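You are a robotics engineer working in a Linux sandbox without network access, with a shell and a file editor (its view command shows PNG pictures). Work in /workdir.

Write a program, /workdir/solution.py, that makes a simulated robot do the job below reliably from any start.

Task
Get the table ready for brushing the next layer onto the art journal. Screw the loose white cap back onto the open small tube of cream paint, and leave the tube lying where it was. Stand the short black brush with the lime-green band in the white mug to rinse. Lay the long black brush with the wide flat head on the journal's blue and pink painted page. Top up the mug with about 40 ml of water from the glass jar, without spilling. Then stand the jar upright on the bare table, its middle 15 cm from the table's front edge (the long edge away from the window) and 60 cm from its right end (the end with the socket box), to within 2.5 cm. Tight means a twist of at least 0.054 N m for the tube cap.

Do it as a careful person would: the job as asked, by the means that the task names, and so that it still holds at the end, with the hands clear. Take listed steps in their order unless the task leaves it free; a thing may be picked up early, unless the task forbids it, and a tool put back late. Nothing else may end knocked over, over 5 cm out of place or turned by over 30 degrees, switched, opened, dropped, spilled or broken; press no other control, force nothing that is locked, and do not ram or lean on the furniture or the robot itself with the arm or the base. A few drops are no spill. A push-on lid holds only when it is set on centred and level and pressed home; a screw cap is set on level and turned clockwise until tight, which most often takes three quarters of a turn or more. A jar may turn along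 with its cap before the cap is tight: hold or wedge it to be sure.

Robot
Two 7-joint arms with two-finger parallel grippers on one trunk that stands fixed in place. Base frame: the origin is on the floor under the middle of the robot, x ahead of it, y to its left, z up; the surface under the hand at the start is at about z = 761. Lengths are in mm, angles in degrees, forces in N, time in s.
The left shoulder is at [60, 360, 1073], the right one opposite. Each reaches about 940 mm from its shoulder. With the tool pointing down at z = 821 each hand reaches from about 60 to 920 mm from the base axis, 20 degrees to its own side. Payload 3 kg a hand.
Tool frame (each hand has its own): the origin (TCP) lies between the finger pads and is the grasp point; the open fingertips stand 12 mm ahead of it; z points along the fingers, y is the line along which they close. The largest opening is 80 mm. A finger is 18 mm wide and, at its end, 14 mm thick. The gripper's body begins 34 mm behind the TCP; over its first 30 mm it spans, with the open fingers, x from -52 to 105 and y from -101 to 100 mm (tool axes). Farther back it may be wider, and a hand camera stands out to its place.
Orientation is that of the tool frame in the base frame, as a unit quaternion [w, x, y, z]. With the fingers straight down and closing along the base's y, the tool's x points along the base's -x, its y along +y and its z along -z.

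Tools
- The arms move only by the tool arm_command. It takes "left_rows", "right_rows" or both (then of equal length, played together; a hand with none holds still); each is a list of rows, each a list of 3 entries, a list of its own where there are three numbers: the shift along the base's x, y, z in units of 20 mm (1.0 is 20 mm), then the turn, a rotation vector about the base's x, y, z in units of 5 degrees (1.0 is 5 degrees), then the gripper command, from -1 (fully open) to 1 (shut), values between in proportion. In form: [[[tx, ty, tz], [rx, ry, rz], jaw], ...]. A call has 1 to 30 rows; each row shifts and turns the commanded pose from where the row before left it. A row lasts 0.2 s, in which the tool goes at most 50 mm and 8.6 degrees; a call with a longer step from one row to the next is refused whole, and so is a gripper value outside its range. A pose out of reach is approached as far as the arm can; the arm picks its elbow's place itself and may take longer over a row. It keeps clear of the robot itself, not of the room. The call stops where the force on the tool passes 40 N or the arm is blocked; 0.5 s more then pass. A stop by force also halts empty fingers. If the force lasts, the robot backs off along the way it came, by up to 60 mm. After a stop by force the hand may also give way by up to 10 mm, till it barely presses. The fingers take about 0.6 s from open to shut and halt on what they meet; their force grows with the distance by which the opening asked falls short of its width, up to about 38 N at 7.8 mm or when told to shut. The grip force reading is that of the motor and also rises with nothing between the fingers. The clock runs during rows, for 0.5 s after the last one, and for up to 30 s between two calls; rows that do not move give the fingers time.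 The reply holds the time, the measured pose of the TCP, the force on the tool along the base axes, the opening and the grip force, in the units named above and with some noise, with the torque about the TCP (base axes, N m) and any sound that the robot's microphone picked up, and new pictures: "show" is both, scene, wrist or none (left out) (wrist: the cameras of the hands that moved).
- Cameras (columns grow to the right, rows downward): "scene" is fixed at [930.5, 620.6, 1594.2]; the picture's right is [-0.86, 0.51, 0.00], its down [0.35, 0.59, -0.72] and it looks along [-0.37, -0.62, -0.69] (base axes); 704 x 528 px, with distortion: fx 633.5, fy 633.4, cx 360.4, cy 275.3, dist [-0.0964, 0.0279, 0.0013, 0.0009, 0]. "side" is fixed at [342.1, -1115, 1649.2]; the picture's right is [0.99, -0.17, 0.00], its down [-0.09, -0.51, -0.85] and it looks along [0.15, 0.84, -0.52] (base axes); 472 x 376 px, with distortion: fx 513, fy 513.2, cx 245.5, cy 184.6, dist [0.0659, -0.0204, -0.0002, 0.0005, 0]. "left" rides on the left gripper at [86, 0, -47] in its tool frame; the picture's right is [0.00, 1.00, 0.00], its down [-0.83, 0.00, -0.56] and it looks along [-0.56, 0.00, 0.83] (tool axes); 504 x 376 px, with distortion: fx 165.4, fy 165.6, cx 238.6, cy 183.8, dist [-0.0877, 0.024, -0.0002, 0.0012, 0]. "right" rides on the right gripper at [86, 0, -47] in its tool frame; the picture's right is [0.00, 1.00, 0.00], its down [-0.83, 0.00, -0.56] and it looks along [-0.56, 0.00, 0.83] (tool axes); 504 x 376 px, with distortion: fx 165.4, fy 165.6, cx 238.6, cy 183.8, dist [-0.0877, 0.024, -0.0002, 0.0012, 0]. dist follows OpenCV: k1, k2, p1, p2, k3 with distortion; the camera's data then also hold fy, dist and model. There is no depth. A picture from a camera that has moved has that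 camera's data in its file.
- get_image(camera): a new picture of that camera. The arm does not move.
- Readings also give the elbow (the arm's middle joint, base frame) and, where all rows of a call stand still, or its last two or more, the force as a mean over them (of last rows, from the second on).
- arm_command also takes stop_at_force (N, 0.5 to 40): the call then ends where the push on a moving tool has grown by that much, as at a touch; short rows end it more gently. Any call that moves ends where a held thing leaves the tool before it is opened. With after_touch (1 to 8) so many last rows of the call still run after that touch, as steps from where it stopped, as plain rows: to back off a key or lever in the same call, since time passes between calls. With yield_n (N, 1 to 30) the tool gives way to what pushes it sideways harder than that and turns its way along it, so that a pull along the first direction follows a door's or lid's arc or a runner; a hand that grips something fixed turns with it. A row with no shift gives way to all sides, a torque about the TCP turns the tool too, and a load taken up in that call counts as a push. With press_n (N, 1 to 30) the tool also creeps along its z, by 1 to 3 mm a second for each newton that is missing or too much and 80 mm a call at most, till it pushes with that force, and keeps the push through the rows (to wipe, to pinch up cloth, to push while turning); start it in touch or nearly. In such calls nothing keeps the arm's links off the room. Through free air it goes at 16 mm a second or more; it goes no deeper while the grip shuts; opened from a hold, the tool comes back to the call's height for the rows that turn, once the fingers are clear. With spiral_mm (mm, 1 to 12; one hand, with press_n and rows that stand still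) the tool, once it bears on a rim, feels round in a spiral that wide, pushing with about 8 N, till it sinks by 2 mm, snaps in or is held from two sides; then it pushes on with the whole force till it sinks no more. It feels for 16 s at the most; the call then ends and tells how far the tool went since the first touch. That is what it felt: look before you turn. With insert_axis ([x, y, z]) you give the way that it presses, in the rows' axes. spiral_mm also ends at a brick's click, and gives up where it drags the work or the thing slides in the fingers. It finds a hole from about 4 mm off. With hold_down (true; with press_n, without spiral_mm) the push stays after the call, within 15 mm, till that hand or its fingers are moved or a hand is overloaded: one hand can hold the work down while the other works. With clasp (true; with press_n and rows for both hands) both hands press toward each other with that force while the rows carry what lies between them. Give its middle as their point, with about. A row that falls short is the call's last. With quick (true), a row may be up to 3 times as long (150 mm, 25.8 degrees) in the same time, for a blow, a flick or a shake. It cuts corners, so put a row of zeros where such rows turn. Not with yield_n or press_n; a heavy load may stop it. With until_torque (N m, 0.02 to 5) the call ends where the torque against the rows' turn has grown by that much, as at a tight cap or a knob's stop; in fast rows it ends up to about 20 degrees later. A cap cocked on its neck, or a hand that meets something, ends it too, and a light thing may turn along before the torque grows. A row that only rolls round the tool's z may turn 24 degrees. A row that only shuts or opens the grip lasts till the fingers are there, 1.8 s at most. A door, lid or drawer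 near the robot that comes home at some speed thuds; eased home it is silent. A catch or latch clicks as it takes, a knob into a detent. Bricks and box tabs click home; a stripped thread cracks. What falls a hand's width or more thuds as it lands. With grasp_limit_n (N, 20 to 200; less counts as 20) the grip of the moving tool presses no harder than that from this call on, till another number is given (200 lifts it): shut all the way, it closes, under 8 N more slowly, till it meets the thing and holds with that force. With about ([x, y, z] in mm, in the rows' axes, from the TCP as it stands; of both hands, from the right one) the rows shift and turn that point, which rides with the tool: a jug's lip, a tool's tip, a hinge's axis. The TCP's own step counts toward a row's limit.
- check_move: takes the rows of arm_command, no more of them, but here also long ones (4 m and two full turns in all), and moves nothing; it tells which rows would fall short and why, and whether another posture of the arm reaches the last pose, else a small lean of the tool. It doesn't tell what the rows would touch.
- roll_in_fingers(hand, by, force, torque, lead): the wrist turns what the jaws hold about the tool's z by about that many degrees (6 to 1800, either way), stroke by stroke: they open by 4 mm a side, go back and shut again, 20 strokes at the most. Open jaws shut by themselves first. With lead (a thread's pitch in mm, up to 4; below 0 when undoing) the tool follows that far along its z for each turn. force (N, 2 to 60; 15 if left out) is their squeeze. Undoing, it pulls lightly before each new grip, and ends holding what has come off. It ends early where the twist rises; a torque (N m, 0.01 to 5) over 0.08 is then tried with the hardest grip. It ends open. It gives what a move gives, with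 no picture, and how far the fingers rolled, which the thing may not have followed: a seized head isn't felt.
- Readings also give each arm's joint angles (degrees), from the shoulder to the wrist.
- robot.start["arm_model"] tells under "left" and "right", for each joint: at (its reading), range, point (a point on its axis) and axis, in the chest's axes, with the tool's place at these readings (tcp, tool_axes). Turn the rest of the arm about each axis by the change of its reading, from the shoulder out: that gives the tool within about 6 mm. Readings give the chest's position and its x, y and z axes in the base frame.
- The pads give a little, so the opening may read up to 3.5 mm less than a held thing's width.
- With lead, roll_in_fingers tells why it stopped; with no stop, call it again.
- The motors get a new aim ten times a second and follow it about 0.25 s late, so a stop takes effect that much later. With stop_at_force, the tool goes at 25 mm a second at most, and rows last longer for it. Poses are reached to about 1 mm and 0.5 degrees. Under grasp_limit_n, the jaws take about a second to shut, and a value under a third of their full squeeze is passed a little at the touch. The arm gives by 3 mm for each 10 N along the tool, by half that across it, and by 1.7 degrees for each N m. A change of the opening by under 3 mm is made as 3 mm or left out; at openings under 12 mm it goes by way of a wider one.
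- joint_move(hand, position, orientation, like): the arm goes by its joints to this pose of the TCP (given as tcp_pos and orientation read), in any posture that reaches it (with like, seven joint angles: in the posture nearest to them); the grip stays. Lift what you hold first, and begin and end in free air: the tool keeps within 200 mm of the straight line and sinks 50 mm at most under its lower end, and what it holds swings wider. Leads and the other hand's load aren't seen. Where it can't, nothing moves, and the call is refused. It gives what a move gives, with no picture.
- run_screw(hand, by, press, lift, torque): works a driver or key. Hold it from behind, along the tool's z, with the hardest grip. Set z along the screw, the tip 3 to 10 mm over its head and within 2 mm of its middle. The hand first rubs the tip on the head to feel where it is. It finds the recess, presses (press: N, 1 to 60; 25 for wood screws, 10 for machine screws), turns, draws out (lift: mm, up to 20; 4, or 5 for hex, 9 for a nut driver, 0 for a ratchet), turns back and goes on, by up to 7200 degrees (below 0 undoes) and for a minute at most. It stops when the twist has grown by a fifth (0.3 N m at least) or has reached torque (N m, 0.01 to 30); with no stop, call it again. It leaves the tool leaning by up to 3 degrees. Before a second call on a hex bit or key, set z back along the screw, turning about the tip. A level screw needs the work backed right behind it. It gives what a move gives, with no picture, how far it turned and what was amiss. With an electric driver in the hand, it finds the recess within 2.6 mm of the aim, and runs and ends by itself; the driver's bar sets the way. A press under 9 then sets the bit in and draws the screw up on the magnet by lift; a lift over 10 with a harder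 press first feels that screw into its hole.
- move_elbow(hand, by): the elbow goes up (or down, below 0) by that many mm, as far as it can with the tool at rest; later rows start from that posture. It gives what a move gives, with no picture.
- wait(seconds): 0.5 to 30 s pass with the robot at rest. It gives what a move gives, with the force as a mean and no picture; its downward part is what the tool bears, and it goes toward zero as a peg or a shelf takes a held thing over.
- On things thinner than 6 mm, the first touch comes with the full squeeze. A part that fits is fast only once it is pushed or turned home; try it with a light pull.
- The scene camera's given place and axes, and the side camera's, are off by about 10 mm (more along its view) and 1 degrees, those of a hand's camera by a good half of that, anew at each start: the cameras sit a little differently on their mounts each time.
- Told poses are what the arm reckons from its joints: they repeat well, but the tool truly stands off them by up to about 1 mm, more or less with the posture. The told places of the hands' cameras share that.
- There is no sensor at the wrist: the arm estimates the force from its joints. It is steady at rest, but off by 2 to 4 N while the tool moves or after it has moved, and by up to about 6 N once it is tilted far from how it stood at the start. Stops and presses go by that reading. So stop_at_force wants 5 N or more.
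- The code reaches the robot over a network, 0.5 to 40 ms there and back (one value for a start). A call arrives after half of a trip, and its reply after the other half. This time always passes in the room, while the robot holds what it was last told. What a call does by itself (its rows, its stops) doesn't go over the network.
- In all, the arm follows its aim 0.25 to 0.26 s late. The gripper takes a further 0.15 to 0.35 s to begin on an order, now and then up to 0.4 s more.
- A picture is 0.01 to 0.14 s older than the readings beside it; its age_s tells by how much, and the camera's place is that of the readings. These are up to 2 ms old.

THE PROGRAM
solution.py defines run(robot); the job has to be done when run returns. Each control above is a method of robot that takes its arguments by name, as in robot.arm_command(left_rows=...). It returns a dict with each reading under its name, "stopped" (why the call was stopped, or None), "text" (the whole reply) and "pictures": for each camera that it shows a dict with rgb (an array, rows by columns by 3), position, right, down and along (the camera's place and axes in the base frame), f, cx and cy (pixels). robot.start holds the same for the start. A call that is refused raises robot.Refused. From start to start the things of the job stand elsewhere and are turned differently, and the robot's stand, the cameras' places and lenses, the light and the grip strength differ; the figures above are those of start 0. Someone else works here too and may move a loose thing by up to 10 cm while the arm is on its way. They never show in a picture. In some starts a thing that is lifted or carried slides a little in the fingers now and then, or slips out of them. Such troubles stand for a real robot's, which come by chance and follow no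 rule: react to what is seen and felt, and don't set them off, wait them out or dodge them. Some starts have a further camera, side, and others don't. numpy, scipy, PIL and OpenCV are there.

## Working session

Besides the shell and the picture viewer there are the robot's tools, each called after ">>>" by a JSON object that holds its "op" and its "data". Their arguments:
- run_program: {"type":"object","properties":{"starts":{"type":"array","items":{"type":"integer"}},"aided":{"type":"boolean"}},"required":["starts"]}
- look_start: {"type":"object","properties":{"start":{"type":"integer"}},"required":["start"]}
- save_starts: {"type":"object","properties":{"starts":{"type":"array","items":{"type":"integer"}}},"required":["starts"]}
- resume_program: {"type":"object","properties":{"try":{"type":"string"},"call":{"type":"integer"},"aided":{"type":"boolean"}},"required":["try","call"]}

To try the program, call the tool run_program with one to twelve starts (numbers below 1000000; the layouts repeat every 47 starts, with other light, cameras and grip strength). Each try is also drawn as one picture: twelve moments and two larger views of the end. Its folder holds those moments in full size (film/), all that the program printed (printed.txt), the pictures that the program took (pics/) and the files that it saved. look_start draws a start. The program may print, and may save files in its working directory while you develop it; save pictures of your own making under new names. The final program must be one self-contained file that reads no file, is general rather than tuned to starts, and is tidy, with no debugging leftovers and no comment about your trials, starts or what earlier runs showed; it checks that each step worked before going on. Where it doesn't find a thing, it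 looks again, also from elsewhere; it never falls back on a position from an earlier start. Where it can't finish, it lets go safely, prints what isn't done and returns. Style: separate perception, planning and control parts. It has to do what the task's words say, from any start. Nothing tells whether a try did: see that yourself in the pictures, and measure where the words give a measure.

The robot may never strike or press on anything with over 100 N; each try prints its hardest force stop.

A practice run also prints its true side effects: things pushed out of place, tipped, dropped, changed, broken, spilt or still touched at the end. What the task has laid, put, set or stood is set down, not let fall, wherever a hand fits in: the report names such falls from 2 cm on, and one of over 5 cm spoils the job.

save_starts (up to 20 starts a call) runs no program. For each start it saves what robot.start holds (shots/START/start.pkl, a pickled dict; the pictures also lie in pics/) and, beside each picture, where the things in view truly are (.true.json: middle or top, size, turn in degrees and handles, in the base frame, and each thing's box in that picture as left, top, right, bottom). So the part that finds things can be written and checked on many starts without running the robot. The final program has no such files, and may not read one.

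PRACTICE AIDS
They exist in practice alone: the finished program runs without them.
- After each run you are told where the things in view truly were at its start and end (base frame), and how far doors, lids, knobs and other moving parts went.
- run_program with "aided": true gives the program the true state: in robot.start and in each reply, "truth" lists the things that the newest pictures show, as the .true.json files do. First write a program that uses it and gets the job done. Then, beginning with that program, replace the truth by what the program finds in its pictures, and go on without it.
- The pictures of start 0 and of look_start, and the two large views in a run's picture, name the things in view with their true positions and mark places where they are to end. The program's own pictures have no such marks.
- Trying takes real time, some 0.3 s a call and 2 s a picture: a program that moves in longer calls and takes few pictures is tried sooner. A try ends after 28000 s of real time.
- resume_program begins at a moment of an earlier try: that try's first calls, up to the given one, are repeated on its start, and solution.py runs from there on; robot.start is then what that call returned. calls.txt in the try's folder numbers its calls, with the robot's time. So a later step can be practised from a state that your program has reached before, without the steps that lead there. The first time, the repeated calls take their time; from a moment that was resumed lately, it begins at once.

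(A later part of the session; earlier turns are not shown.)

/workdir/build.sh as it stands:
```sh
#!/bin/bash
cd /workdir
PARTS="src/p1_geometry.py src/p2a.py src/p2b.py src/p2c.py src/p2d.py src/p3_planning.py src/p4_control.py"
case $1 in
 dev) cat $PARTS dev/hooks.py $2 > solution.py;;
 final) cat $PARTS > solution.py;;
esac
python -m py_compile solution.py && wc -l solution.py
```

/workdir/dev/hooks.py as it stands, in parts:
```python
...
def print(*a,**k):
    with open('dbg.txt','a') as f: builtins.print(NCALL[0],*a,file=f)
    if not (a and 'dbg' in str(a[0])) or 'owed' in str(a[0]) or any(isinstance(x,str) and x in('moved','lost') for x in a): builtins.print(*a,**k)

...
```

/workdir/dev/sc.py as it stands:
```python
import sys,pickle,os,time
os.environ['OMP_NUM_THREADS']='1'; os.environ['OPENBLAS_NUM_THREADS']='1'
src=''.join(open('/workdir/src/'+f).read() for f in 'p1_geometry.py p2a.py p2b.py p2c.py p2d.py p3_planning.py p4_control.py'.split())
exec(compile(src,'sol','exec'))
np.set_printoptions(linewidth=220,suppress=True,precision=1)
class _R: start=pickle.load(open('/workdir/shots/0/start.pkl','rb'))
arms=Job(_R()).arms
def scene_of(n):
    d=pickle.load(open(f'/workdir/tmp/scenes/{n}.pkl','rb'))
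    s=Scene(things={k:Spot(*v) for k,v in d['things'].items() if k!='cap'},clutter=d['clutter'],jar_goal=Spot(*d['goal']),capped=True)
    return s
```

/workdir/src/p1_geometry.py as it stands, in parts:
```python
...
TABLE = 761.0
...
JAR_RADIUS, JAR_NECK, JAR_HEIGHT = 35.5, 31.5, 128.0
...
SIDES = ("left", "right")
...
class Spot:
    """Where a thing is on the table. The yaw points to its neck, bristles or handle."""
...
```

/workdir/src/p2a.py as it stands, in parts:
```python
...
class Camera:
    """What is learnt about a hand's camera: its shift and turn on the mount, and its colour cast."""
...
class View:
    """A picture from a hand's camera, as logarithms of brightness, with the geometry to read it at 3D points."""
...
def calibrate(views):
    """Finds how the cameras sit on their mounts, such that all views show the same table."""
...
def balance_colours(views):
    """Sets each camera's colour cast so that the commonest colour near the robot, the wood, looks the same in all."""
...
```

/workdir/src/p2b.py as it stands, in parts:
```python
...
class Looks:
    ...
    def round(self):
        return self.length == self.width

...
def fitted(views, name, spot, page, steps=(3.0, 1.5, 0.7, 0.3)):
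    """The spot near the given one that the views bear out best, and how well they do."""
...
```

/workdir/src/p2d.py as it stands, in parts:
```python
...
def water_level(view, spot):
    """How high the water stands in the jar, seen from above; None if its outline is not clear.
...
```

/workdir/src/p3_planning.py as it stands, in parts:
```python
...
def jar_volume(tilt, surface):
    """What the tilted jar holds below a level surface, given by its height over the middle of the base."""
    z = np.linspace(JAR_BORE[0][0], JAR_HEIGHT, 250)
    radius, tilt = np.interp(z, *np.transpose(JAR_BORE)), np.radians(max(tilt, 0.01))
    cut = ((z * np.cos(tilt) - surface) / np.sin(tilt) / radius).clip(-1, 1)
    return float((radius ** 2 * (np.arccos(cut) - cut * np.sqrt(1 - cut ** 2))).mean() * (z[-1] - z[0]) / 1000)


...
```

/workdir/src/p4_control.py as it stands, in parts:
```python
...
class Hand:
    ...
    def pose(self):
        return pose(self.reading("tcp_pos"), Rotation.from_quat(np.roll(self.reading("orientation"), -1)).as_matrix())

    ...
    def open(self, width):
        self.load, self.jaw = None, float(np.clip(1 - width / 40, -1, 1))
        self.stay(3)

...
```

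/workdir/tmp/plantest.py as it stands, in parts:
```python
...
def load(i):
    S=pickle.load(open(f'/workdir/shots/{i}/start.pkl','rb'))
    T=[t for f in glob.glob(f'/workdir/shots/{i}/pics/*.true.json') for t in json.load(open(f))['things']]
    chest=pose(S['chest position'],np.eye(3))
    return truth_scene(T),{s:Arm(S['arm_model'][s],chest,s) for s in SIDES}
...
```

```bash
cd /workdir; sed -n 517,632p src/p4_control.py; ls runs/047_start35/film runs/047_start35/pics | head -40; cat dev/hooks.py
```

```text
    def pour_and_set_jar(self):
        """Pours and stands the jar in its place, then looks how much has run out; pours again if it was too little."""
        scene, lag, volume = self.scene, 0.0, self.water_in_jar()
        self.first_volume = self.first_volume or volume
        for _ in range(TRIES):
            owed = POUR_ML - (self.first_volume - volume)
            if owed < POUR_TOLERANCE:
                if scene.things["jar"].distance(scene.jar_goal) > 12:
                    self.move_jar_to_goal()
                return
            tilts = pouring_tilts(volume, max(owed, LEAST_POUR))
            self.pour(tilts + lag)
            before, volume = volume, self.water_in_jar()
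            lag += 0.6 * tilt_shortfall(before, tilts, before - volume)
        raise Mishap("too little water has run out")

    def water_in_jar(self):
        """How much the standing jar holds, from pictures taken straight down into it."""
        hand, route, correction = self.close_in("jar", lambda: plan_look_into_jar(self.arms, self.scene))
        levels = []
        for step in (10, 5, 0):
            hand.glide(shifted(correction @ route.poses["final"], UP * step))
            view = self.look(hand, 1.0)
            levels.append(water_level(view, fitted([view], "jar", self.scene.things["jar"], None)[0]))
        hand.glide(route.poses["above"])
        if levels.count(None) > 1:
            raise Mishap("the water in the jar cannot be made out")
        return jar_volume(0.0, np.median([level for level in levels if level]))

    def move_jar_to_goal(self):
        self.put_jar_at_goal(self.fetch("jar", lambda: plan_jar_fetching(self.arms, self.scene), 55, 68)[0])

    def pour(self, tilts):
        scene = self.scene
        if plan_pouring(self.arms, scene) is None:
            self.move_jar_to_goal()
        hand, route = self.fetch("jar", lambda: plan_pouring(self.arms, scene), 64, 76)
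        mug = scene.things["mug"]
        self.check_jar_and_mug(hand, mug)
        beside = displacement("mug", mug, scene.things["mug"]) @ route.poses["beside"]
        hand.glide(beside, shift=18.0, spin=4.0)
        try:
            self.tip_jar(hand, route, mug, tilts)
        finally:
            if hand.load:
                hand.glide(beside, shift=18.0, spin=4.0)
        self.put_jar_at_goal(hand)

    def check_jar(self, hand):
        """Looks where the jar sits between the pads; gives the view."""
        view = self.look(hand)
        hand.load.held = find_held_jar(view, hand.load.held)
        if hand.load.held[2, 3] > JAR_GRIP_HEIGHT + 8:
            raise Mishap("the jar has slid between the pads")
        return view

    def check_jar_and_mug(self, hand, planned_mug):
        view = self.check_jar(hand)
        if not self.sight.follow("mug", [view]) or self.scene.things["mug"].distance(planned_mug) > 20:
            raise Mishap("the mug has been moved")

    def tip_jar(self, hand, route, planned_mug, tilts):
        """Tips the jar to just short of its brim, checks the mug, the grip and the reach once more, and pours briskly."""
        def holding(tilts, **where):
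            return tipped_jar(self.scene, route.notes["direction"], np.array(tilts), hand.load.held, route.notes["aside"], **where)

        seat = np.linalg.inv(hand.load.held)
        hand.glide(holding(LEANING_TILT, **LEANING), shift=12.0, spin=3.0)
        self.check_jar_and_mug(hand, planned_mug)
        try:
            hand.glide(*holding(np.linspace(LEANING_TILT, tilts[0], 3)[1:]), shift=10.0, spin=2.5)
            self.check_jar(hand)
            if abs((np.linalg.inv(hand.load.held) - seat)[2, 3] + 0.35) > self.swivel_allowed:
                self.swivel_allowed += 0.3
                raise Mishap("the jar has swivelled between the pads")
            if not hand.can_play(holding(tilts[1:])) or hand.play(holding(tilts[1:])):
                raise Mishap("the arm could not make the pour")
        finally:
            if hand.load:
                hand.glide(*holding(np.linspace(tilts[0], LEANING_TILT, 3)[:2]), holding(LEANING_TILT, **LEANING), shift=12.0, spin=4.0)

    def put_jar_at_goal(self, hand):
        """Carries the jar to its place; if it has slid or there is no safe way, stands it down where it is."""
        scene = self.scene
        route = not hand.load.slid and plan_jar_setting(hand.arm, scene, hand.pose, hand.posture, hand.load.held, scene.jar_goal)
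        if not route:
            scene.things["jar"] = Spot(*hand.pose[:2, 3])
            self.stand_jar(hand, shifted(hand.pose, UP * (TABLE + JAR_GRIP_HEIGHT - hand.pose[2, 3])))
            raise Mishap("the jar had to be stood down on the way")
        hand.glide(*(route.poses[stage] for stage in ("level", "midway", "above")), shift=20.0, spin=4.0)
        final = route.poses["final"] @ np.linalg.inv(hand.load.held) @ find_held_jar(self.look(hand), hand.load.held)
        hand.glide(shifted(final, UP * 20), shift=12.0, spin=4.0)
        self.stand_jar(hand, final)
        views = [self.look(hand)]
        hand.glide(route.poses["away"])
        self.confirm("jar", hand, scene.jar_goal, 12, views + [self.look(hand)])

    @staticmethod
    def stand_jar(hand, final):
        """Lowers the jar till it touches, making sure of an early touch with more force, and lets it go."""
        if hand.feel(shifted(final, -UP * 8), slow=18, force=5.0) > 14:
            hand.feel(shifted(final, -UP * 8), slow=18, force=8.0)
        hand.open(80)
        hand.glide(backed_off(hand.pose), shift=12.0)


def run(robot):
    job = Job(robot)
    steps = {"screw the cap onto the tube": job.cap_tube,
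             "stand the short brush in the mug": job.stand_short_brush,
             "lay the long brush on the page": job.lay_long_brush,
             "top up the mug and stand the jar in its place": job.pour_and_set_jar}
    undone = list(itertools.dropwhile(lambda task: job.persist(steps[task]), steps))
    job.finish()
    print("not done: " + "; ".join(undone) if undone else "all done")
runs/047_start35/film:
00_0s.png
01_17s.png
02_43s.png
03_83s.png
04_100s.png
05_127s.png
06_152s.png
07_237s.png
08_283s.png
09_340s.png
10_432s.png
11_504s.png

runs/047_start35/pics:
000_left.json
000_left.png
000_right.json
000_right.png
000_scene.json
000_scene.png
000_side.json
000_side.png
007_left.json
007_left.png
010_left.json
010_left.png
014_left.json
014_left.png
017_left.json
017_left.png
024_left.json
024_left.png
033_right.json
033_right.png
036_right.json
036_right.png
040_right.json
040_right.png
043_right.json


# ---- development hooks
import pickle,sys,time,traceback
TRUTH={}; SHOTS=[]; JOB=[]; NCALL=[0]; LOG=[]
WATCH=('small cream paint tube','lime-banded brush','wide flat brush','rinsing mug','water jar','art journal','cap')
class Spy:
    def __init__(s,robot):
        s.r=robot; s.start=robot.start; s.Refused=robot.Refused; s.note(robot.start)
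    def note(s,r):
        for t in r.get('truth') or []:
            n=t['name']
            if n=='tube cap': n='cap' if 33<max(t['size'])<40 and min(t['size'])>17 and sorted(t['size'])[1]>33 else 'othercap'
            o=TRUTH.get(n)
            if o and n in WATCH and JOB and np.linalg.norm(np.subtract(o['centre'],t['centre']))>12:
                d=[np.round(h.pose[:3,3]-o['centre']) for h in JOB[0].hands.values()]
                if all(np.linalg.norm(x)>30 or h.jaw<1 for x,h in zip(d,JOB[0].hands.values())) and all(h.jaw<1 for h in JOB[0].hands.values()): print('  MOVED',n,o['centre'],o['yaw'],'->',t['centre'],t['yaw'],'call',NCALL[0],'hands',*d)
            TRUTH[n]=t
    def __getattr__(s,n):
        f=getattr(s.r,n)
        def g(**k):
            NCALL[0]+=1; r=f(**k); s.note(r)
            LOG.append((NCALL[0],n,k,{a:b for a,b in r.items() if a not in('pictures',)}))
            for l in r['text'].split('\n'):
                if any(w in l for w in('sound','hear','thud','click','crack')): print('  SOUND',NCALL[0],l[:150])
            if r.get('stopped') and 'stop_at_force' not in k: print('  STOP',NCALL[0],n,r['stopped'])
            if n=='get_image':
                fr=sys._getframe(); names=[]
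                while fr: names.append(fr.f_code.co_name); fr=fr.f_back
                names=[x for x in names if x not in('g','_w','picture','look','<listcomp>','<lambda>')]
                h=JOB[0].hands.get(k['camera'])
                SHOTS.append(dict(call=NCALL[0],side=k['camera'],pic=r['pictures'][k['camera']],truth=r.get('truth'),where=names[:names.index('run')][::-1] if 'run' in names else names,
                    poses={a:b.pose for a,b in JOB[0].hands.items()},pose=h.pose if h else None,width=h.width if h else None,t=JOB[0].hands['left'].readings['t'],things=dict((a,(b.x,b.y,b.yaw)) for a,b in JOB[0].scene.things.items())))
            return r
        return g
_init=Job.__init__
def _i(self,robot): _init(self,robot); JOB.append(self)
Job.__init__=_i
_run=run
def run(robot):
    t0=time.process_time()
    try: _run(Spy(robot))
    except Exception: traceback.print_exc(limit=-3,file=sys.stdout)
    finally:
        pickle.dump(SHOTS,open('looks.pkl','wb')); pickle.dump(LOG,open('log.pkl','wb')); print('cpu',round(time.process_time()-t0))
import builtins
def print(*a,**k):
    with open('dbg.txt','a') as f: builtins.print(NCALL[0],*a,file=f)
    if not (a and 'dbg' in str(a[0])) or 'owed' in str(a[0]) or any(isinstance(x,str) and x in('moved','lost') for x in a): builtins.print(*a,**k)

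def _wrap(owner,name,tell):
    f=owner[name] if isinstance(owner,dict) else getattr(owner,name)
    def g(*a,**k):
        r=f(*a,**k)
        t=tell(r,*a,**k)
        if t is not None: print('  dbg',sys._getframe(1).f_code.co_name,name,*t)
        return r
    if isinstance(owner,dict): owner[name]=g
    else: setattr(owner,name,g)
_r=lambda x:None if x is None else np.round(np.array(x,float),1)
_G=globals()
_wrap(_G,'best_fit',lambda r,v,n,*a:(n,_r([r[0].x,r[0].y,r[0].yaw]),round(r[1],2)))
_wrap(_G,'find_neck',lambda r,v,g:(None if r is None else _r(r-g),))
_wrap(_G,'water_level',lambda r,*a:(_r(r),))
_wrap(_G,'find_held_jar',lambda r,v,h:(_r((r-h)[:3,3]),))
_wrap(_G,'brush_grip',lambda r,s,n,sh:(n,sh[0],_r(r[2][0])) if len(sh)==1 else None)
_wrap(Hand,'feel',lambda r,h,*a,**k:(h.side,_r(r)))
_wrap(Hand,'shut',lambda r,h,*a,**k:(h.side,h.width,h.reading('grip_force')))
_wrap(Hand,'call',lambda r,h,c,**k:(r['fingers rolled'],) if c=='roll_in_fingers' else None)
_wrap(Sight,'relocate',lambda r,s,n,*a:(n,r,s.scene.things[n]) if r in('moved','lost') else None)
_wj=Job.water_in_jar
def _w(self):
    v=_wj(self); print('  dbg owed',round(40-((self.first_volume or v)-v),1),round(v,1)); return v
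Job.water_in_jar=_w
```

```bash
cd /workdir; grep -n "def plan_look_into_jar" -A12 src/p3_planning.py; grep -n "class View" -A28 src/p2a.py; grep -n "def water_level" -A34 src/p2*.py; grep -n "def fitted" -A12 src/p2*.py; sed -n 172,177p src/p4_control.py; sed -n 227,233p src/p4_control.py; cat runs/047_start35/pics/007_left.json
```

```text
701:def plan_look_into_jar(arms, scene):
702-    """Brings a hand's camera straight over the jar's mouth."""
703-    eye, routes = scene.things["jar"].point(TABLE + JAR_HEIGHT + PEERING_HEIGHT), []
704-    for arm in arms.values():
705-        swerve, pitch = combinations(np.arange(-180.0, 180, 30), [0.0, 15, 30])
706-        axes = tool_axes(yaw_of(eye - arm.shoulder) + swerve, pitch, 180)
707-        finals = pose(eye - axes @ CAMERA_ON_TOOL, axes)
708-        routes.append(feasible_routes(Options(arm, descent(arm, finals, shifted(finals, UP * 30)), np.abs(pitch - 15) / 50, 80, "final"),
709-                                      Relief(scene)))
710-    return cheapest(routes)
711-
712-
713-def fetching_routes(arms, scene, relief):
15:class View:
16-    """A picture from a hand's camera, as logarithms of brightness, with the geometry to read it at 3D points."""
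17-
18-    def __init__(self, camera, picture, tool, opening):
19-        self.camera, self.tool, self.opening = camera, tool, opening
20-        self.matrix = np.array([[picture["f"], 0, picture["cx"]], [0, picture["fy"], picture["cy"]], [0, 0, 1.0]])
21-        self.distortion = np.array(picture["dist"], float)
22-        axes = np.transpose([picture["right"], picture["down"], picture["along"]])
23-        self.told = pose(picture["position"], Rotation.from_matrix(axes).as_matrix())
24-        self.raw = np.log(picture["rgb"].astype(np.float32) + 12)
25-        self.adjust()
26-
27-    def place(self, mount):
28-        self.pose = self.told @ pose(mount[:3], rotation(mount[3:]))
29-        self.centre = self.pose[:3, 3]
30-
31-    def adjust(self):
32-        """Applies what is known of the camera, and blanks out the gripper."""
33-        self.place(self.camera.mount)
34-        self.image = np.dstack([self.raw - self.camera.cast, np.zeros(self.raw.shape[:2], np.float32)]).astype(np.float32)
35-        self.image[:2] = self.image[-2:] = self.image[:, :2] = self.image[:, -2:] = np.nan
36-        for side in (-1, 1):
37-            pad, link = ([(x, side * (self.opening / 2 + y), z) for x in (-11, 11) for y, z in outline]
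38-                         for outline in (((-1, 13), (15, 13), (-1, -12), (19, -12)), ((2, -10), (19, -10), (10, -36), (42, -36))))
39-            self.blank(carried(self.tool, np.array(pad)))
40-            self.blank(carried(self.tool, np.array(link)))
41-        self.image[int(self.project(carried(self.tool, np.array([[14.0, 0, -33]])))[0, 1]) - 8:] = np.nan
42-
43-    def outline_mask(self, points, margin=0):
src/p2d.py:62:def water_level(view, spot):
src/p2d.py-63-    """How high the water stands in the jar, seen from above; None if its outline is not clear.
src/p2d.py-64-
src/p2d.py-65-    The jar's rings tell how far off it is. The water is a green disc with a dark edge.
src/p2d.py-66-    """
src/p2d.py-67-    def rings(shifts, spread):
src/p2d.py-68-        return evidence([view], glass_ring_cues, pose(spot.point(TABLE) + shifts, np.eye(3)), spread)[0]
src/p2d.py-69-
src/p2d.py-70-    def outline(shifts, _=None):
src/p2d.py-71-        inner, edge, beside, outer = (view.colours(base + shifts[:, None] + ring(WATER_RADIUS + offset, 0, 72))
src/p2d.py-72-                                      for offset in (-1.2, -0.45, 0.45, 1.5))
src/p2d.py-73-        green_within, green_without = (np.tanh(4 * colours @ GREEN + 1.2) for colours in (inner, outer))
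src/p2d.py-74-        return np.nan_to_num(np.tanh(5 * (edge - beside) @ DARK).clip(0) + (green_within - green_without) / 2).mean(1)
src/p2d.py-75-
src/p2d.py-76-    base = spot.point(TABLE) + climb(rings, np.zeros(3), [1, 1, 1], (1.0, 0.5, 0.25, 0.12))
src/p2d.py-77-    across = np.arange(-1.5, 1.6, 0.5)
src/p2d.py-78-    shifts = points_at(across, across, np.arange(25, 88.1, 1))
src/p2d.py-79-    best = climb(outline, shifts[outline(shifts).argmax()], [0.5, 0.5, 1], (0.4, 0.2, 0.1))
src/p2d.py-80-    return float(best[2]) if outline(best[None])[0] > 0.5 else None
src/p2d.py-81-
src/p2d.py-82-
src/p2d.py-83-class Sight:
src/p2d.py-84-    """Keeps the scene up to date from the pictures that the hands take."""
src/p2d.py-85-    WORK_AREA = Grid(290, 1080, -560, 560, 2.0)
src/p2d.py-86-    LEAST_STRICTNESS = 0.75
src/p2d.py-87-
src/p2d.py-88-    def __init__(self, scene):
src/p2d.py-89-        self.scene = scene
src/p2d.py-90-        self.cameras = {side: Camera() for side in SIDES}
src/p2d.py-91-        self.strictness = 1.0
src/p2d.py-92-
src/p2d.py-93-    def view(self, side, picture, tool, opening):
src/p2d.py-94-        return View(self.cameras[side], picture, tool, opening)
src/p2d.py-95-
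src/p2d.py-96-    def take_in(self, views):
src/p2b.py:234:def fitted(views, name, spot, page, steps=(3.0, 1.5, 0.7, 0.3)):
src/p2b.py-235-    """The spot near the given one that the views bear out best, and how well they do."""
src/p2b.py-236-    looks = LOOKS[name]
src/p2b.py-237-
src/p2b.py-238-    def score(places, spread):
src/p2b.py-239-        return evidence(views, looks.cues, resting_frames(name, places, page), spread)[0]
src/p2b.py-240-
src/p2b.py-241-    best = climb(score, [spot.x, spot.y, spot.yaw], [1, 1, 0 if looks.round else np.degrees(2 / looks.length)], steps)
src/p2b.py-242-    return Spot(*map(float, best)), float(score(best[None], 0.0)[0])
src/p2b.py-243-
src/p2b.py-244-
src/p2b.py-245-def best_fit(views, name, spots, page):
src/p2b.py-246-    rough = sorted((fitted(views, name, spot, page, (4.0,)) for spot in spots), key=lambda fit: -fit[1])
    def picture(self, pause):
        self.call("wait", seconds=pause)
        return self.robot.get_image(camera=self.side)["pictures"][self.side]


class Job:
    def look(self, hand, pause=0.5):
        picture = hand.picture(pause)
        view = self.sight.view(hand.side, picture, hand.pose, hand.width)
        if hand.load and hand.load.name in BRUSH_LENGTH:
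            view.blank(carried(hand.pose, brush_hull(hand.load.name, hand.load.held)))
        return view

{"position": [345.0, 249.6, 1079.0], "right": [-0.0012, 1.0, -0.0054], "down": [0.9688, 0.0025, 0.2482], "along": [0.2482, -0.005, -0.9687], "f": 165.4, "cx": 238.6, "cy": 183.8, "fy": 165.6, "dist": [-0.0877, 0.024, -0.0002, 0.0012, 0], "model": "radial", "age_s": 0.122}
```

```bash
cd /workdir; sed -n 1,14p src/p2a.py; sed -n 96,155p src/p2d.py; grep -n "PEERING_HEIGHT" src/*.py | head -2; cat runs/047_start35/pics/000_left.json; cat start0/pics/000_left.json
```

```text
# ======================================================================================
# Perception
# ======================================================================================

WOOD_TINT, MUG_TINT = np.log([[1.22, 1.0, 0.72], [1.07, 1.0, 0.98]])


@dataclass
class Camera:
    """What is learnt about a hand's camera: its shift and turn on the mount, and its colour cast."""
    mount: np.ndarray = field(default_factory=lambda: np.zeros(6))
    cast: np.ndarray = field(default_factory=lambda: np.zeros(3, np.float32))


    def take_in(self, views):
        """Reads the whole table from the views of a survey; gives the names of what it could not find.

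        Fainter evidence will do for a thing that is where it was last seen, and after surveys in vain.
        """
        scene, things, standing = self.scene, {}, None
        if scene.clutter is None:
            calibrate(views)
            balance_colours(views)
        for name, looks in LOOKS.items():
            if name == "cap" and scene.capped or name == "short brush" and standing is not None:
                continue
            page, known = things.get("page"), [scene.things[name]] if name in scene.things else []
            things[name], score = best_fit(views, name, spots_on_table(views, name, self.WORK_AREA, page, 8) + known, page)
            unmoved = known and known[0].distance(things[name]) < 12
            if score < looks.least_score * (0.6 if unmoved else self.strictness):
                self.strictness = max(self.LEAST_STRICTNESS, self.strictness - 0.04)
                return [name]
            if name == "mug":
                things[name] = replace(things[name], yaw=handle_direction(views, things[name]))
                strictness = self.strictness if scene.standing_brush is None else self.LEAST_STRICTNESS
                standing = find_standing_brush(views, things[name], 0.35 * strictness)
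        scene.jar_goal = scene.jar_goal or find_jar_goal(views, things["page"])
        if scene.jar_goal is None:
            return ["the table's edges"]
        scene.things, scene.standing_brush, self.strictness = things, standing, 1.0
        scene.clutter = find_clutter(views, scene)
        return []

    def follow(self, name, views):
        """Updates a thing from ever newer views, and the tall things near it; tells whether the thing is still to be seen."""
        for other in {"mug", "jar"} & set(self.scene.things) - {name}:
            self.relocate(other, views[-1], 0.45)
        found = self.relocate(name, views[-1], LOOKS[name].least_score)
        if found == "in place":
            spot, score = fitted(views, name, self.scene.things[name], self.scene.things["page"])
            if score > LOOKS[name].least_score:
                self.put(name, spot)
        return found != "lost"

    def relocate(self, name, view, least_score):
        """Checks a thing against one view, and looks round for it where its known place fits less than well."""
        known, page = self.scene.things[name], self.scene.things["page"]
        if share_seen([view], name, known, page) < 0.5:
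            return "hidden"
        score = fitted([view], name, known, page)[1]
        if score < least_score + 0.1:
            spot, better = best_fit([view], name, spots_nearby([view], name, known, page), page)
            if better > max(score + 0.2, least_score) and share_seen([view], name, spot, page) > 0.6:
                self.put(name, spot)
                return "moved"
        return "in place" if score > 0.6 * least_score else "lost"

    def put(self, name, spot):
        scene, known = self.scene, self.scene.things[name]
        if LOOKS[name].round or name == "page":
            spot = replace(spot, yaw=known.yaw + (name == "page") * wrap(2 * (spot.yaw - known.yaw)) / 2)
        if name == "mug" and scene.standing_brush is not None:
            scene.standing_brush = scene.standing_brush + spot.point(0.0) - known.point(0.0)
        scene.things[name] = spot
src/p3_planning.py:14:PEERING_HEIGHT = 55.0
src/p3_planning.py:703:    eye, routes = scene.things["jar"].point(TABLE + JAR_HEIGHT + PEERING_HEIGHT), []
{"position": [472.0, 144.7, 1243.0], "right": [-0.0009, 1.0, 0.0], "down": [0.8268, 0.0007, 0.5625], "along": [0.5625, 0.0006, -0.8268], "f": 165.4, "cx": 238.6, "cy": 183.8, "fy": 165.6, "dist": [-0.0877, 0.024, -0.0002, 0.0012, 0], "model": "radial", "age_s": 0.128}{"position": [509.2, 263.7, 1228.7], "right": [0.0004, 1.0, 0.0006], "down": [0.8271, -0.0007, 0.5621], "along": [0.5621, 0.0003, -0.8271], "f": 165.4, "cx": 238.6, "cy": 183.8, "fy": 165.6, "dist": [-0.0877, 0.024, -0.0002, 0.0012, 0], "model": "radial", "age_s": 0.053}
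```

```bash
cd /workdir; sed -n 234,257p src/p4_control.py; cat > tmp/pour_from_pics.py <<'E'
exec(open('/workdir/dev/sc.py').read())
import json,glob
from PIL import Image
MOUNT=pose([86,0,-47],Rotation.from_matrix(np.transpose([[0,1,0],[-0.8271,0,-0.5621],[-0.5621,0,0.8271]])).as_matrix())
for d in sys.argv[1:]:
    cams={s:Camera() for s in SIDES}; P=[]
    for f in sorted(glob.glob(d+'/pics/*.json'),key=lambda f:int(os.path.basename(f).split('_')[0])):
        n,side=os.path.basename(f)[:-5].split('_')[:2]
        if side in SIDES and int(n)>0: P.append((int(n),side,json.load(open(f)),f))
    def view(p):
        j=p[2]|{'rgb':np.array(Image.open(p[3][:-5]+'.png').convert('RGB'))}
        told=pose(j['position'],Rotation.from_matrix(np.transpose([j['right'],j['down'],j['along']])).as_matrix())
        return View(cams[p[1]],j,told@np.linalg.inv(MOUNT),80.)
    k=[i for i,p in enumerate(P) if p[0]<=48]
    vs=[view(P[i]) for i in k]; calibrate(vs); balance_colours(vs)
    vols=[]
    for i in range(len(P)-2):
        z=[P[i+j][2]['position'][2] for j in range(3)]
        if abs(z[2]-(TABLE+JAR_HEIGHT+55))<3 and abs(z[0]-z[2]-10)<2.5 and abs(z[1]-z[2]-5)<2:
            L=[]
            for j in range(3):
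                v=view(P[i+j]); c=P[i+2][2]['position']
                L.append(water_level(v,fitted([v],'jar',Spot(c[0],c[1]),None)[0]))
            L=[l for l in L if l]
            vols.append(round(float(jar_volume(0.0,np.median(L))),1) if L else None)
    print(os.path.basename(d),vols,'poured',round(vols[0]-vols[-1],1) if None not in vols else None,flush=True)
E
(python tmp/pour_from_pics.py runs/047_start3[4-9] > tmp/a.txt 2>&1 &); python tmp/pour_from_pics.py runs/047_start4[0-5] runs/046_start196; cat tmp/a.txt
```

```text
    def survey(self):
        views = []
        for tour in (SURVEY, SECOND_SURVEY):
            for side, stops in tour.items():
                views += self.look_around(self.hands[side], stops)
            missing = self.sight.take_in(views)
            if not missing:
                return
        raise Mishap("not found: " + ", ".join(missing))

    def look_around(self, hand, stops):
        self.make_way_for(hand)
        views = []
        for x, y, yaw, pitch, roll in stops:
            goal = pose([x, y, TABLE + SURVEY_HEIGHT], tool_axes(yaw, pitch, roll))
            if not views or roll:
                hand.rise()
                hand.swing(overhead(hand.arm, goal, TABLE + TRAVEL_HEIGHT))
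            if not views:
                hand.open(80)
            hand.glide(goal)
            views.append(self.look(hand))
        return views

047_start40 [181.6, 176.5, 137.4] poured 44.2
047_start41 [241.0, 196.8] poured 44.2
047_start42 [224.0, 195.1, 185.0] poured 39.0
047_start43 [218.9, 183.3, 181.6, 173.1] poured 45.8
047_start44 [171.4, 137.4] poured 34.0
047_start45 [181.6, 135.8] poured 45.8
046_start196 [191.8, 145.9] poured 45.9
047_start34 [234.2, 191.8] poured 42.4
047_start35 [217.2, 174.8] poured 42.4
047_start36 [174.8, 168.0, 142.5, 145.9, 130.7] poured 44.1
047_start37 [196.8, 159.5] poured 37.3
047_start38 [247.7, 203.6] poured 44.1
047_start39 [190.1, 151.0] poured 39.1
```

```bash
cd /workdir; cat > tmp/ends.py <<'E'
import sys,glob,cv2,numpy as np
ims=[]
for d in sys.argv[2:]:
    f=sorted(glob.glob(d+'/film/*.png'))[-1]; im=cv2.imread(f)
    im=im[150:520,170:640]; im=cv2.resize(im,None,fx=1.35,fy=1.35,interpolation=cv2.INTER_CUBIC)
    cv2.putText(im,d.split('_')[-1],(5,22),0,0.8,(0,255,255),2); ims.append(im)
while len(ims)%3: ims.append(ims[0]*0)
cv2.imwrite(sys.argv[1],np.vstack([np.hstack(ims[i:i+3]) for i in range(0,len(ims),3)]))
E
python tmp/ends.py tmp/e1.png runs/047_start3[4-9]; python tmp/ends.py tmp/e2.png runs/047_start4[0-5]
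```

```text
(no output)
```

View /workdir/tmp/e1.png

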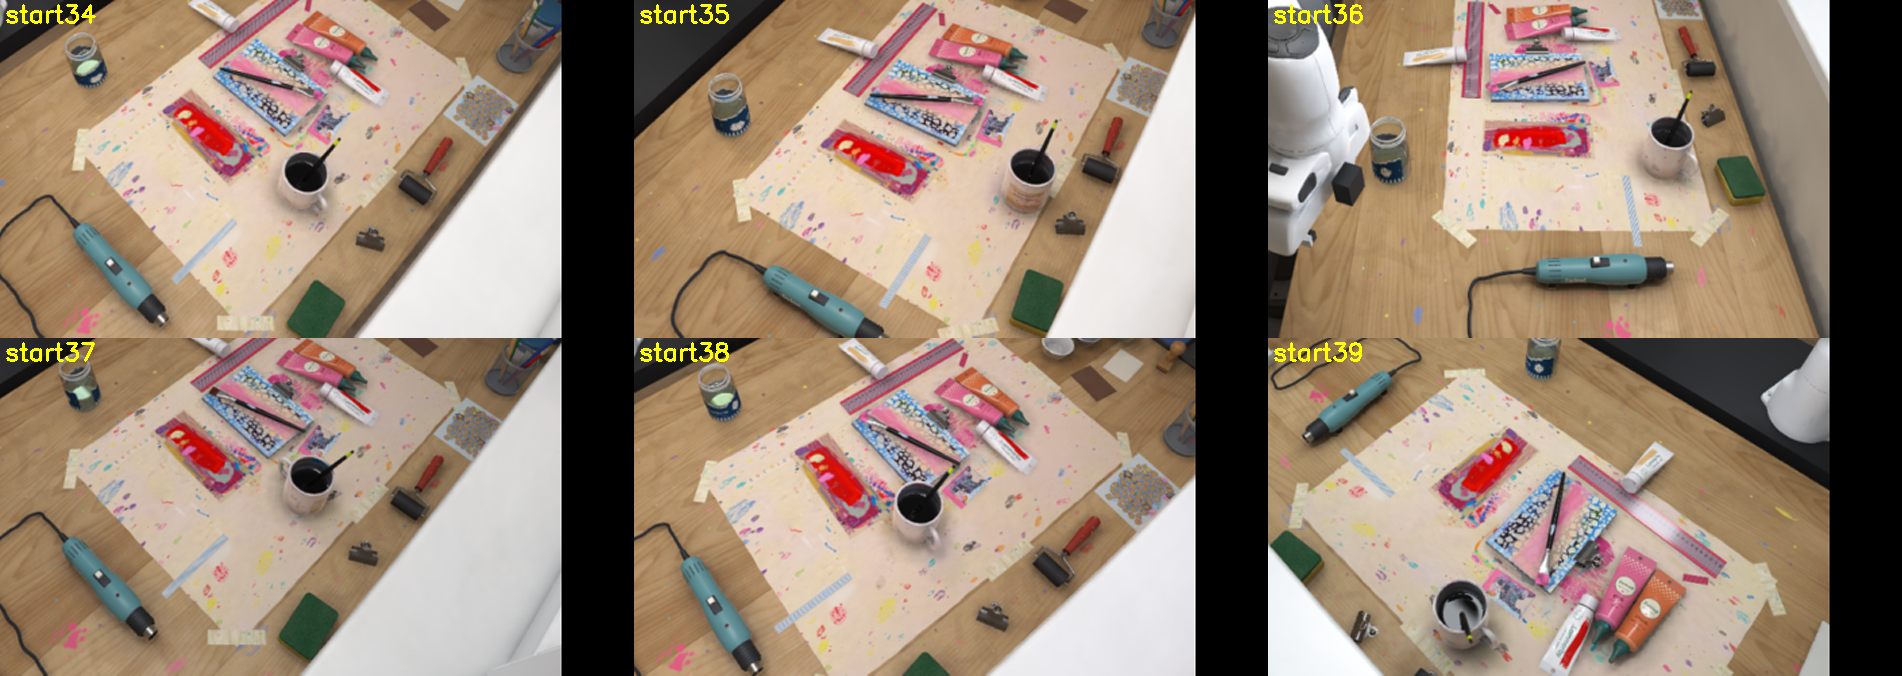

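View /workdir/tmp/e2.png

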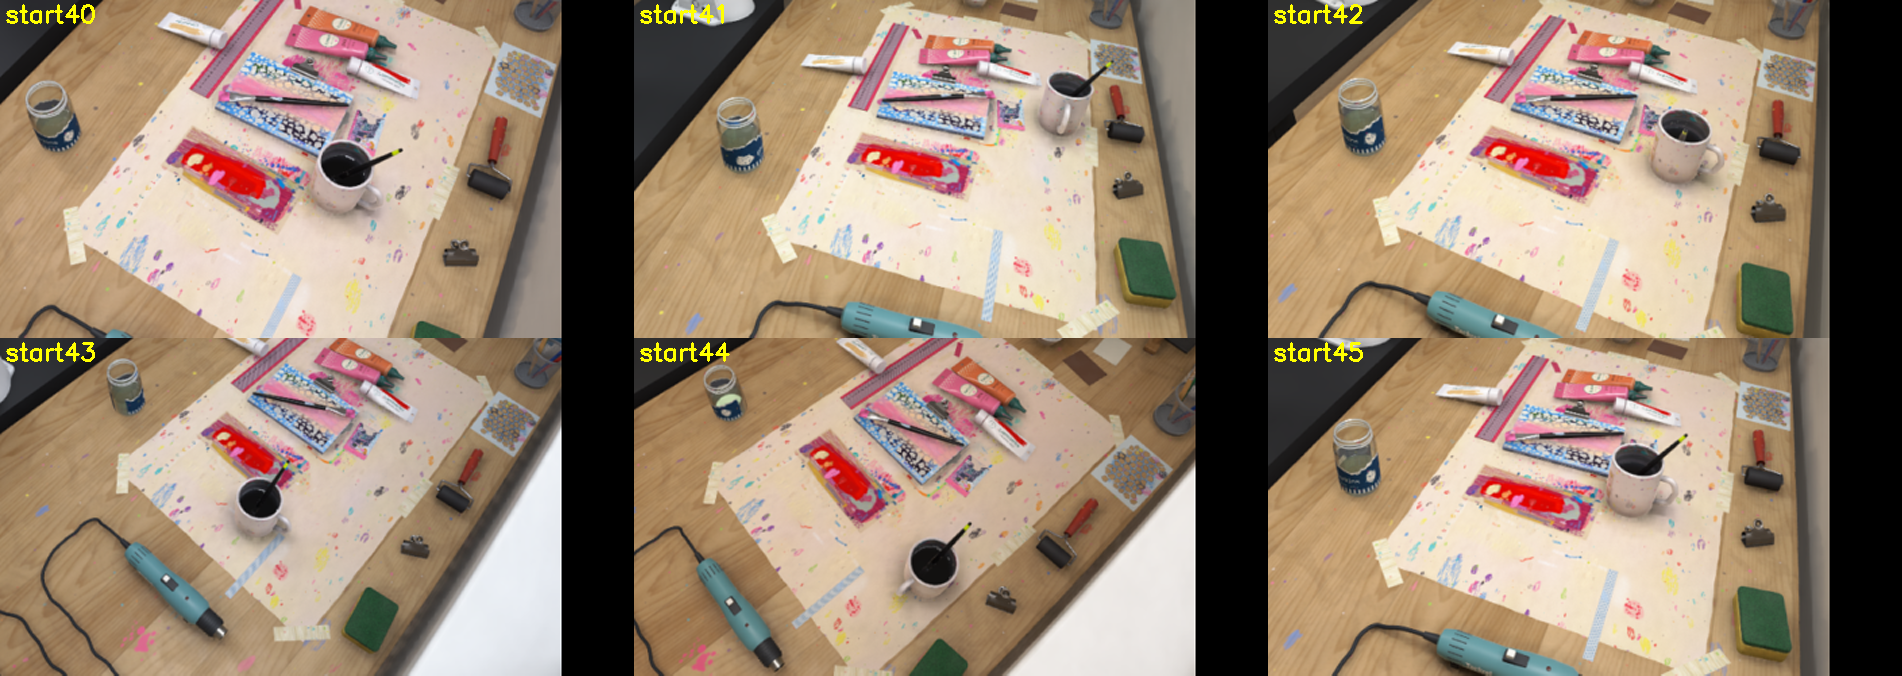

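```bash
cd /workdir; ./build.sh dev; sed -n 1,36p src/p4_control.py; sed -n 63,171p src/p4_control.py
```

```text
2381 solution.py
# ======================================================================================
# Control
# ======================================================================================

SURVEY_HEIGHT = 245.0
SURVEY = {"left": [(410, 250, 0, -20, 0), (560, 110, -45, -12, 0), (650, 350, -20, -12, 0), (740, 110, 35, -10, 0),
                   (800, 200, 20, 25, 180)],
          "right": [(400, -190, 0, -22, 0), (400, -450, -80, -10, 0), (640, -330, -20, -12, 0), (570, -70, 45, -12, 0),
                    (760, -90, 70, -5, 0), (800, -260, 0, 25, 180)]}
SECOND_SURVEY = {"left": [(380, 420, -30, -15, 0), (400, 60, -20, -25, 0), (620, 230, 40, -20, 0), (760, 300, -40, 0, 0),
                          (790, 50, -15, 20, 180)],
                 "right": [(380, -330, 30, -15, 0), (520, -520, -20, -20, 0), (560, -200, -30, -20, 0), (740, -420, 40, 0, 0),
                           (800, -130, 15, 20, 180)]}
ATTEMPTS, TRIES = 16, 5
GENTLE_GRIP, FULL_GRIP = 20, 200
POUR_TOLERANCE, LEAST_POUR = 5.0, 11.0


class Mishap(Exception):
    """Something went otherwise than planned; the step may be tried again."""


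class Refusal(Mishap):
    """The robot did not accept a call, and nothing has moved."""


@dataclass
class Load:
    """What a hand holds: its width, where it sits in the hand, how it looked there and whether it has slid far."""
    name: str
    width: float
    held: np.ndarray = None
    first_view: View = None
    slid: bool = False


    def call(self, control, **arguments):
        try:
            reply = getattr(self.robot, control)(**arguments)
        except self.robot.Refused as refusal:
            raise Refusal(f"{control} was refused: {refusal}") from refusal
        self.readings.update(reply)
        if "left the tool" in (reply.get("stopped") or ""):
            self.readings.update(self.robot.wait(seconds=1.5))
            self.check_load()
            raise Mishap(reply["stopped"])
        self.check_load()
        return reply

    def check_load(self):
        """Notices a load that has left the fingers, or that they have caught again where it is narrower."""
        load = self.load
        if load and self.width < 0.6 * load.width - 1:
            self.load = None
            raise Mishap(f"the {load.name} slipped out of the fingers")
        if load and self.width < load.width - 6:
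            self.load = replace(load, width=self.width, slid=True)
            raise Mishap(f"the {load.name} slid in the fingers")

    def command(self, rows, **options):
        return self.call("arm_command", **{f"{self.side}_rows": rows}, **options)["stopped"]

    def stay(self, count, **options):
        return self.command([[[0, 0, 0], [0, 0, 0], self.jaw]] * count, **options)

    def rows_through(self, poses):
        poses = np.array([self.pose, *poses])
        return [[(shift / 20).tolist(), (spin / 5).tolist(), self.jaw] for shift, spin in zip(*difference(poses[:-1], poses[1:]))]

    def can_play(self, poses):
        return "every row is in reach" in self.call("check_move", **{f"{self.side}_rows": self.rows_through(poses)})["text"]

    def play(self, poses, **options):
        """Goes through the poses, one in each row; gives the reason if it was stopped."""
        self.parked, rows = False, self.rows_through(poses)
        for first in range(0, len(rows), 30):
            stopped = self.command(rows[first:first + 30], **options)
            if stopped:
                return stopped
        return None

    def glide(self, *goals, shift=45.0, spin=8.0):
        """Goes along straight lines through the goals, by at most this shift and spin in a row."""
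        stopped = self.play(eased_steps([self.pose, *goals], shift, spin))
        miss, twist = map(np.linalg.norm, difference(self.pose, goals[-1]))
        if stopped or miss > 12 or twist > 5:
            raise Mishap(stopped or f"the {self.side} hand fell short of its goal")

    def feel(self, goal, slow, force=6.0):
        """Goes to the goal, slowly for the last part, and stops at a touch. Gives the distance that was left."""
        shift = difference(self.pose, goal)[0]
        stages = [(shifted(goal, -unit(shift) * slow), 5.0)] if np.linalg.norm(shift) > slow + 3 else []
        for stage, step in stages + [(goal, 1.5)]:
            if self.play(eased_steps([self.pose, stage], step, 2.0), stop_at_force=force):
                break
        return float(difference(self.pose, goal)[0] @ unit(shift))

    def move_joints(self, goal, posture=None):
        self.parked = False
        posture = self.arm.postures(goal[None])[0][0] if posture is None else posture
        stopped = self.call("joint_move", hand=self.side, position=goal[:3, 3].tolist(), like=np.degrees(posture).tolist(),
                            orientation=np.roll(Rotation.from_matrix(goal[:3, :3]).as_quat(), 1).tolist())["stopped"]
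        if stopped:
            raise Mishap(stopped)

    def swing(self, goal, posture=None):
        """Goes by the joints to a pose at travel height; where there is no direct way, by the parking pose."""
        try:
            self.move_joints(goal, posture)
        except Refusal:
            self.move_joints(parking_pose(self.arm))
            self.move_joints(goal, posture)

    def open(self, width):
        self.load, self.jaw = None, float(np.clip(1 - width / 40, -1, 1))
        self.stay(3)

    def shut(self, limit=GENTLE_GRIP):
        self.jaw = 1.0
        if self.stay(3, grasp_limit_n=limit):
            self.stay(3)

    def let_go(self):
        """Lowers what is held till it rests on something, and opens."""
        self.feel(shifted(self.pose, UP * (TABLE + FINGER_TIP - self.pose[2, 3])), slow=10)
        self.open(80)

    def rise(self):
        """Goes up clear of all things, straight or else away from the shoulder, then to travel height."""
        for slant in (0.0, 0.4):
            here = self.pose
            if here[2, 3] < TABLE + TRAVEL_HEIGHT - 20:
                outward = heading(yaw_of(here[:3, 3] - self.arm.shoulder))
                clear = shifted(here, (UP + slant * outward) * max(0.0, TABLE + 220 - here[2, 3]))
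                self.play(eased_steps([here, clear, overhead(self.arm, clear, TABLE + TRAVEL_HEIGHT)], 45.0, 8.0))
            if self.pose[2, 3] > TABLE + TRAVEL_HEIGHT - 60:
                return
        raise Mishap(f"the {self.side} hand could not rise")

    def park(self):
        if not self.parked:
            self.rise()
            self.swing(parking_pose(self.arm))
            self.parked = True
```

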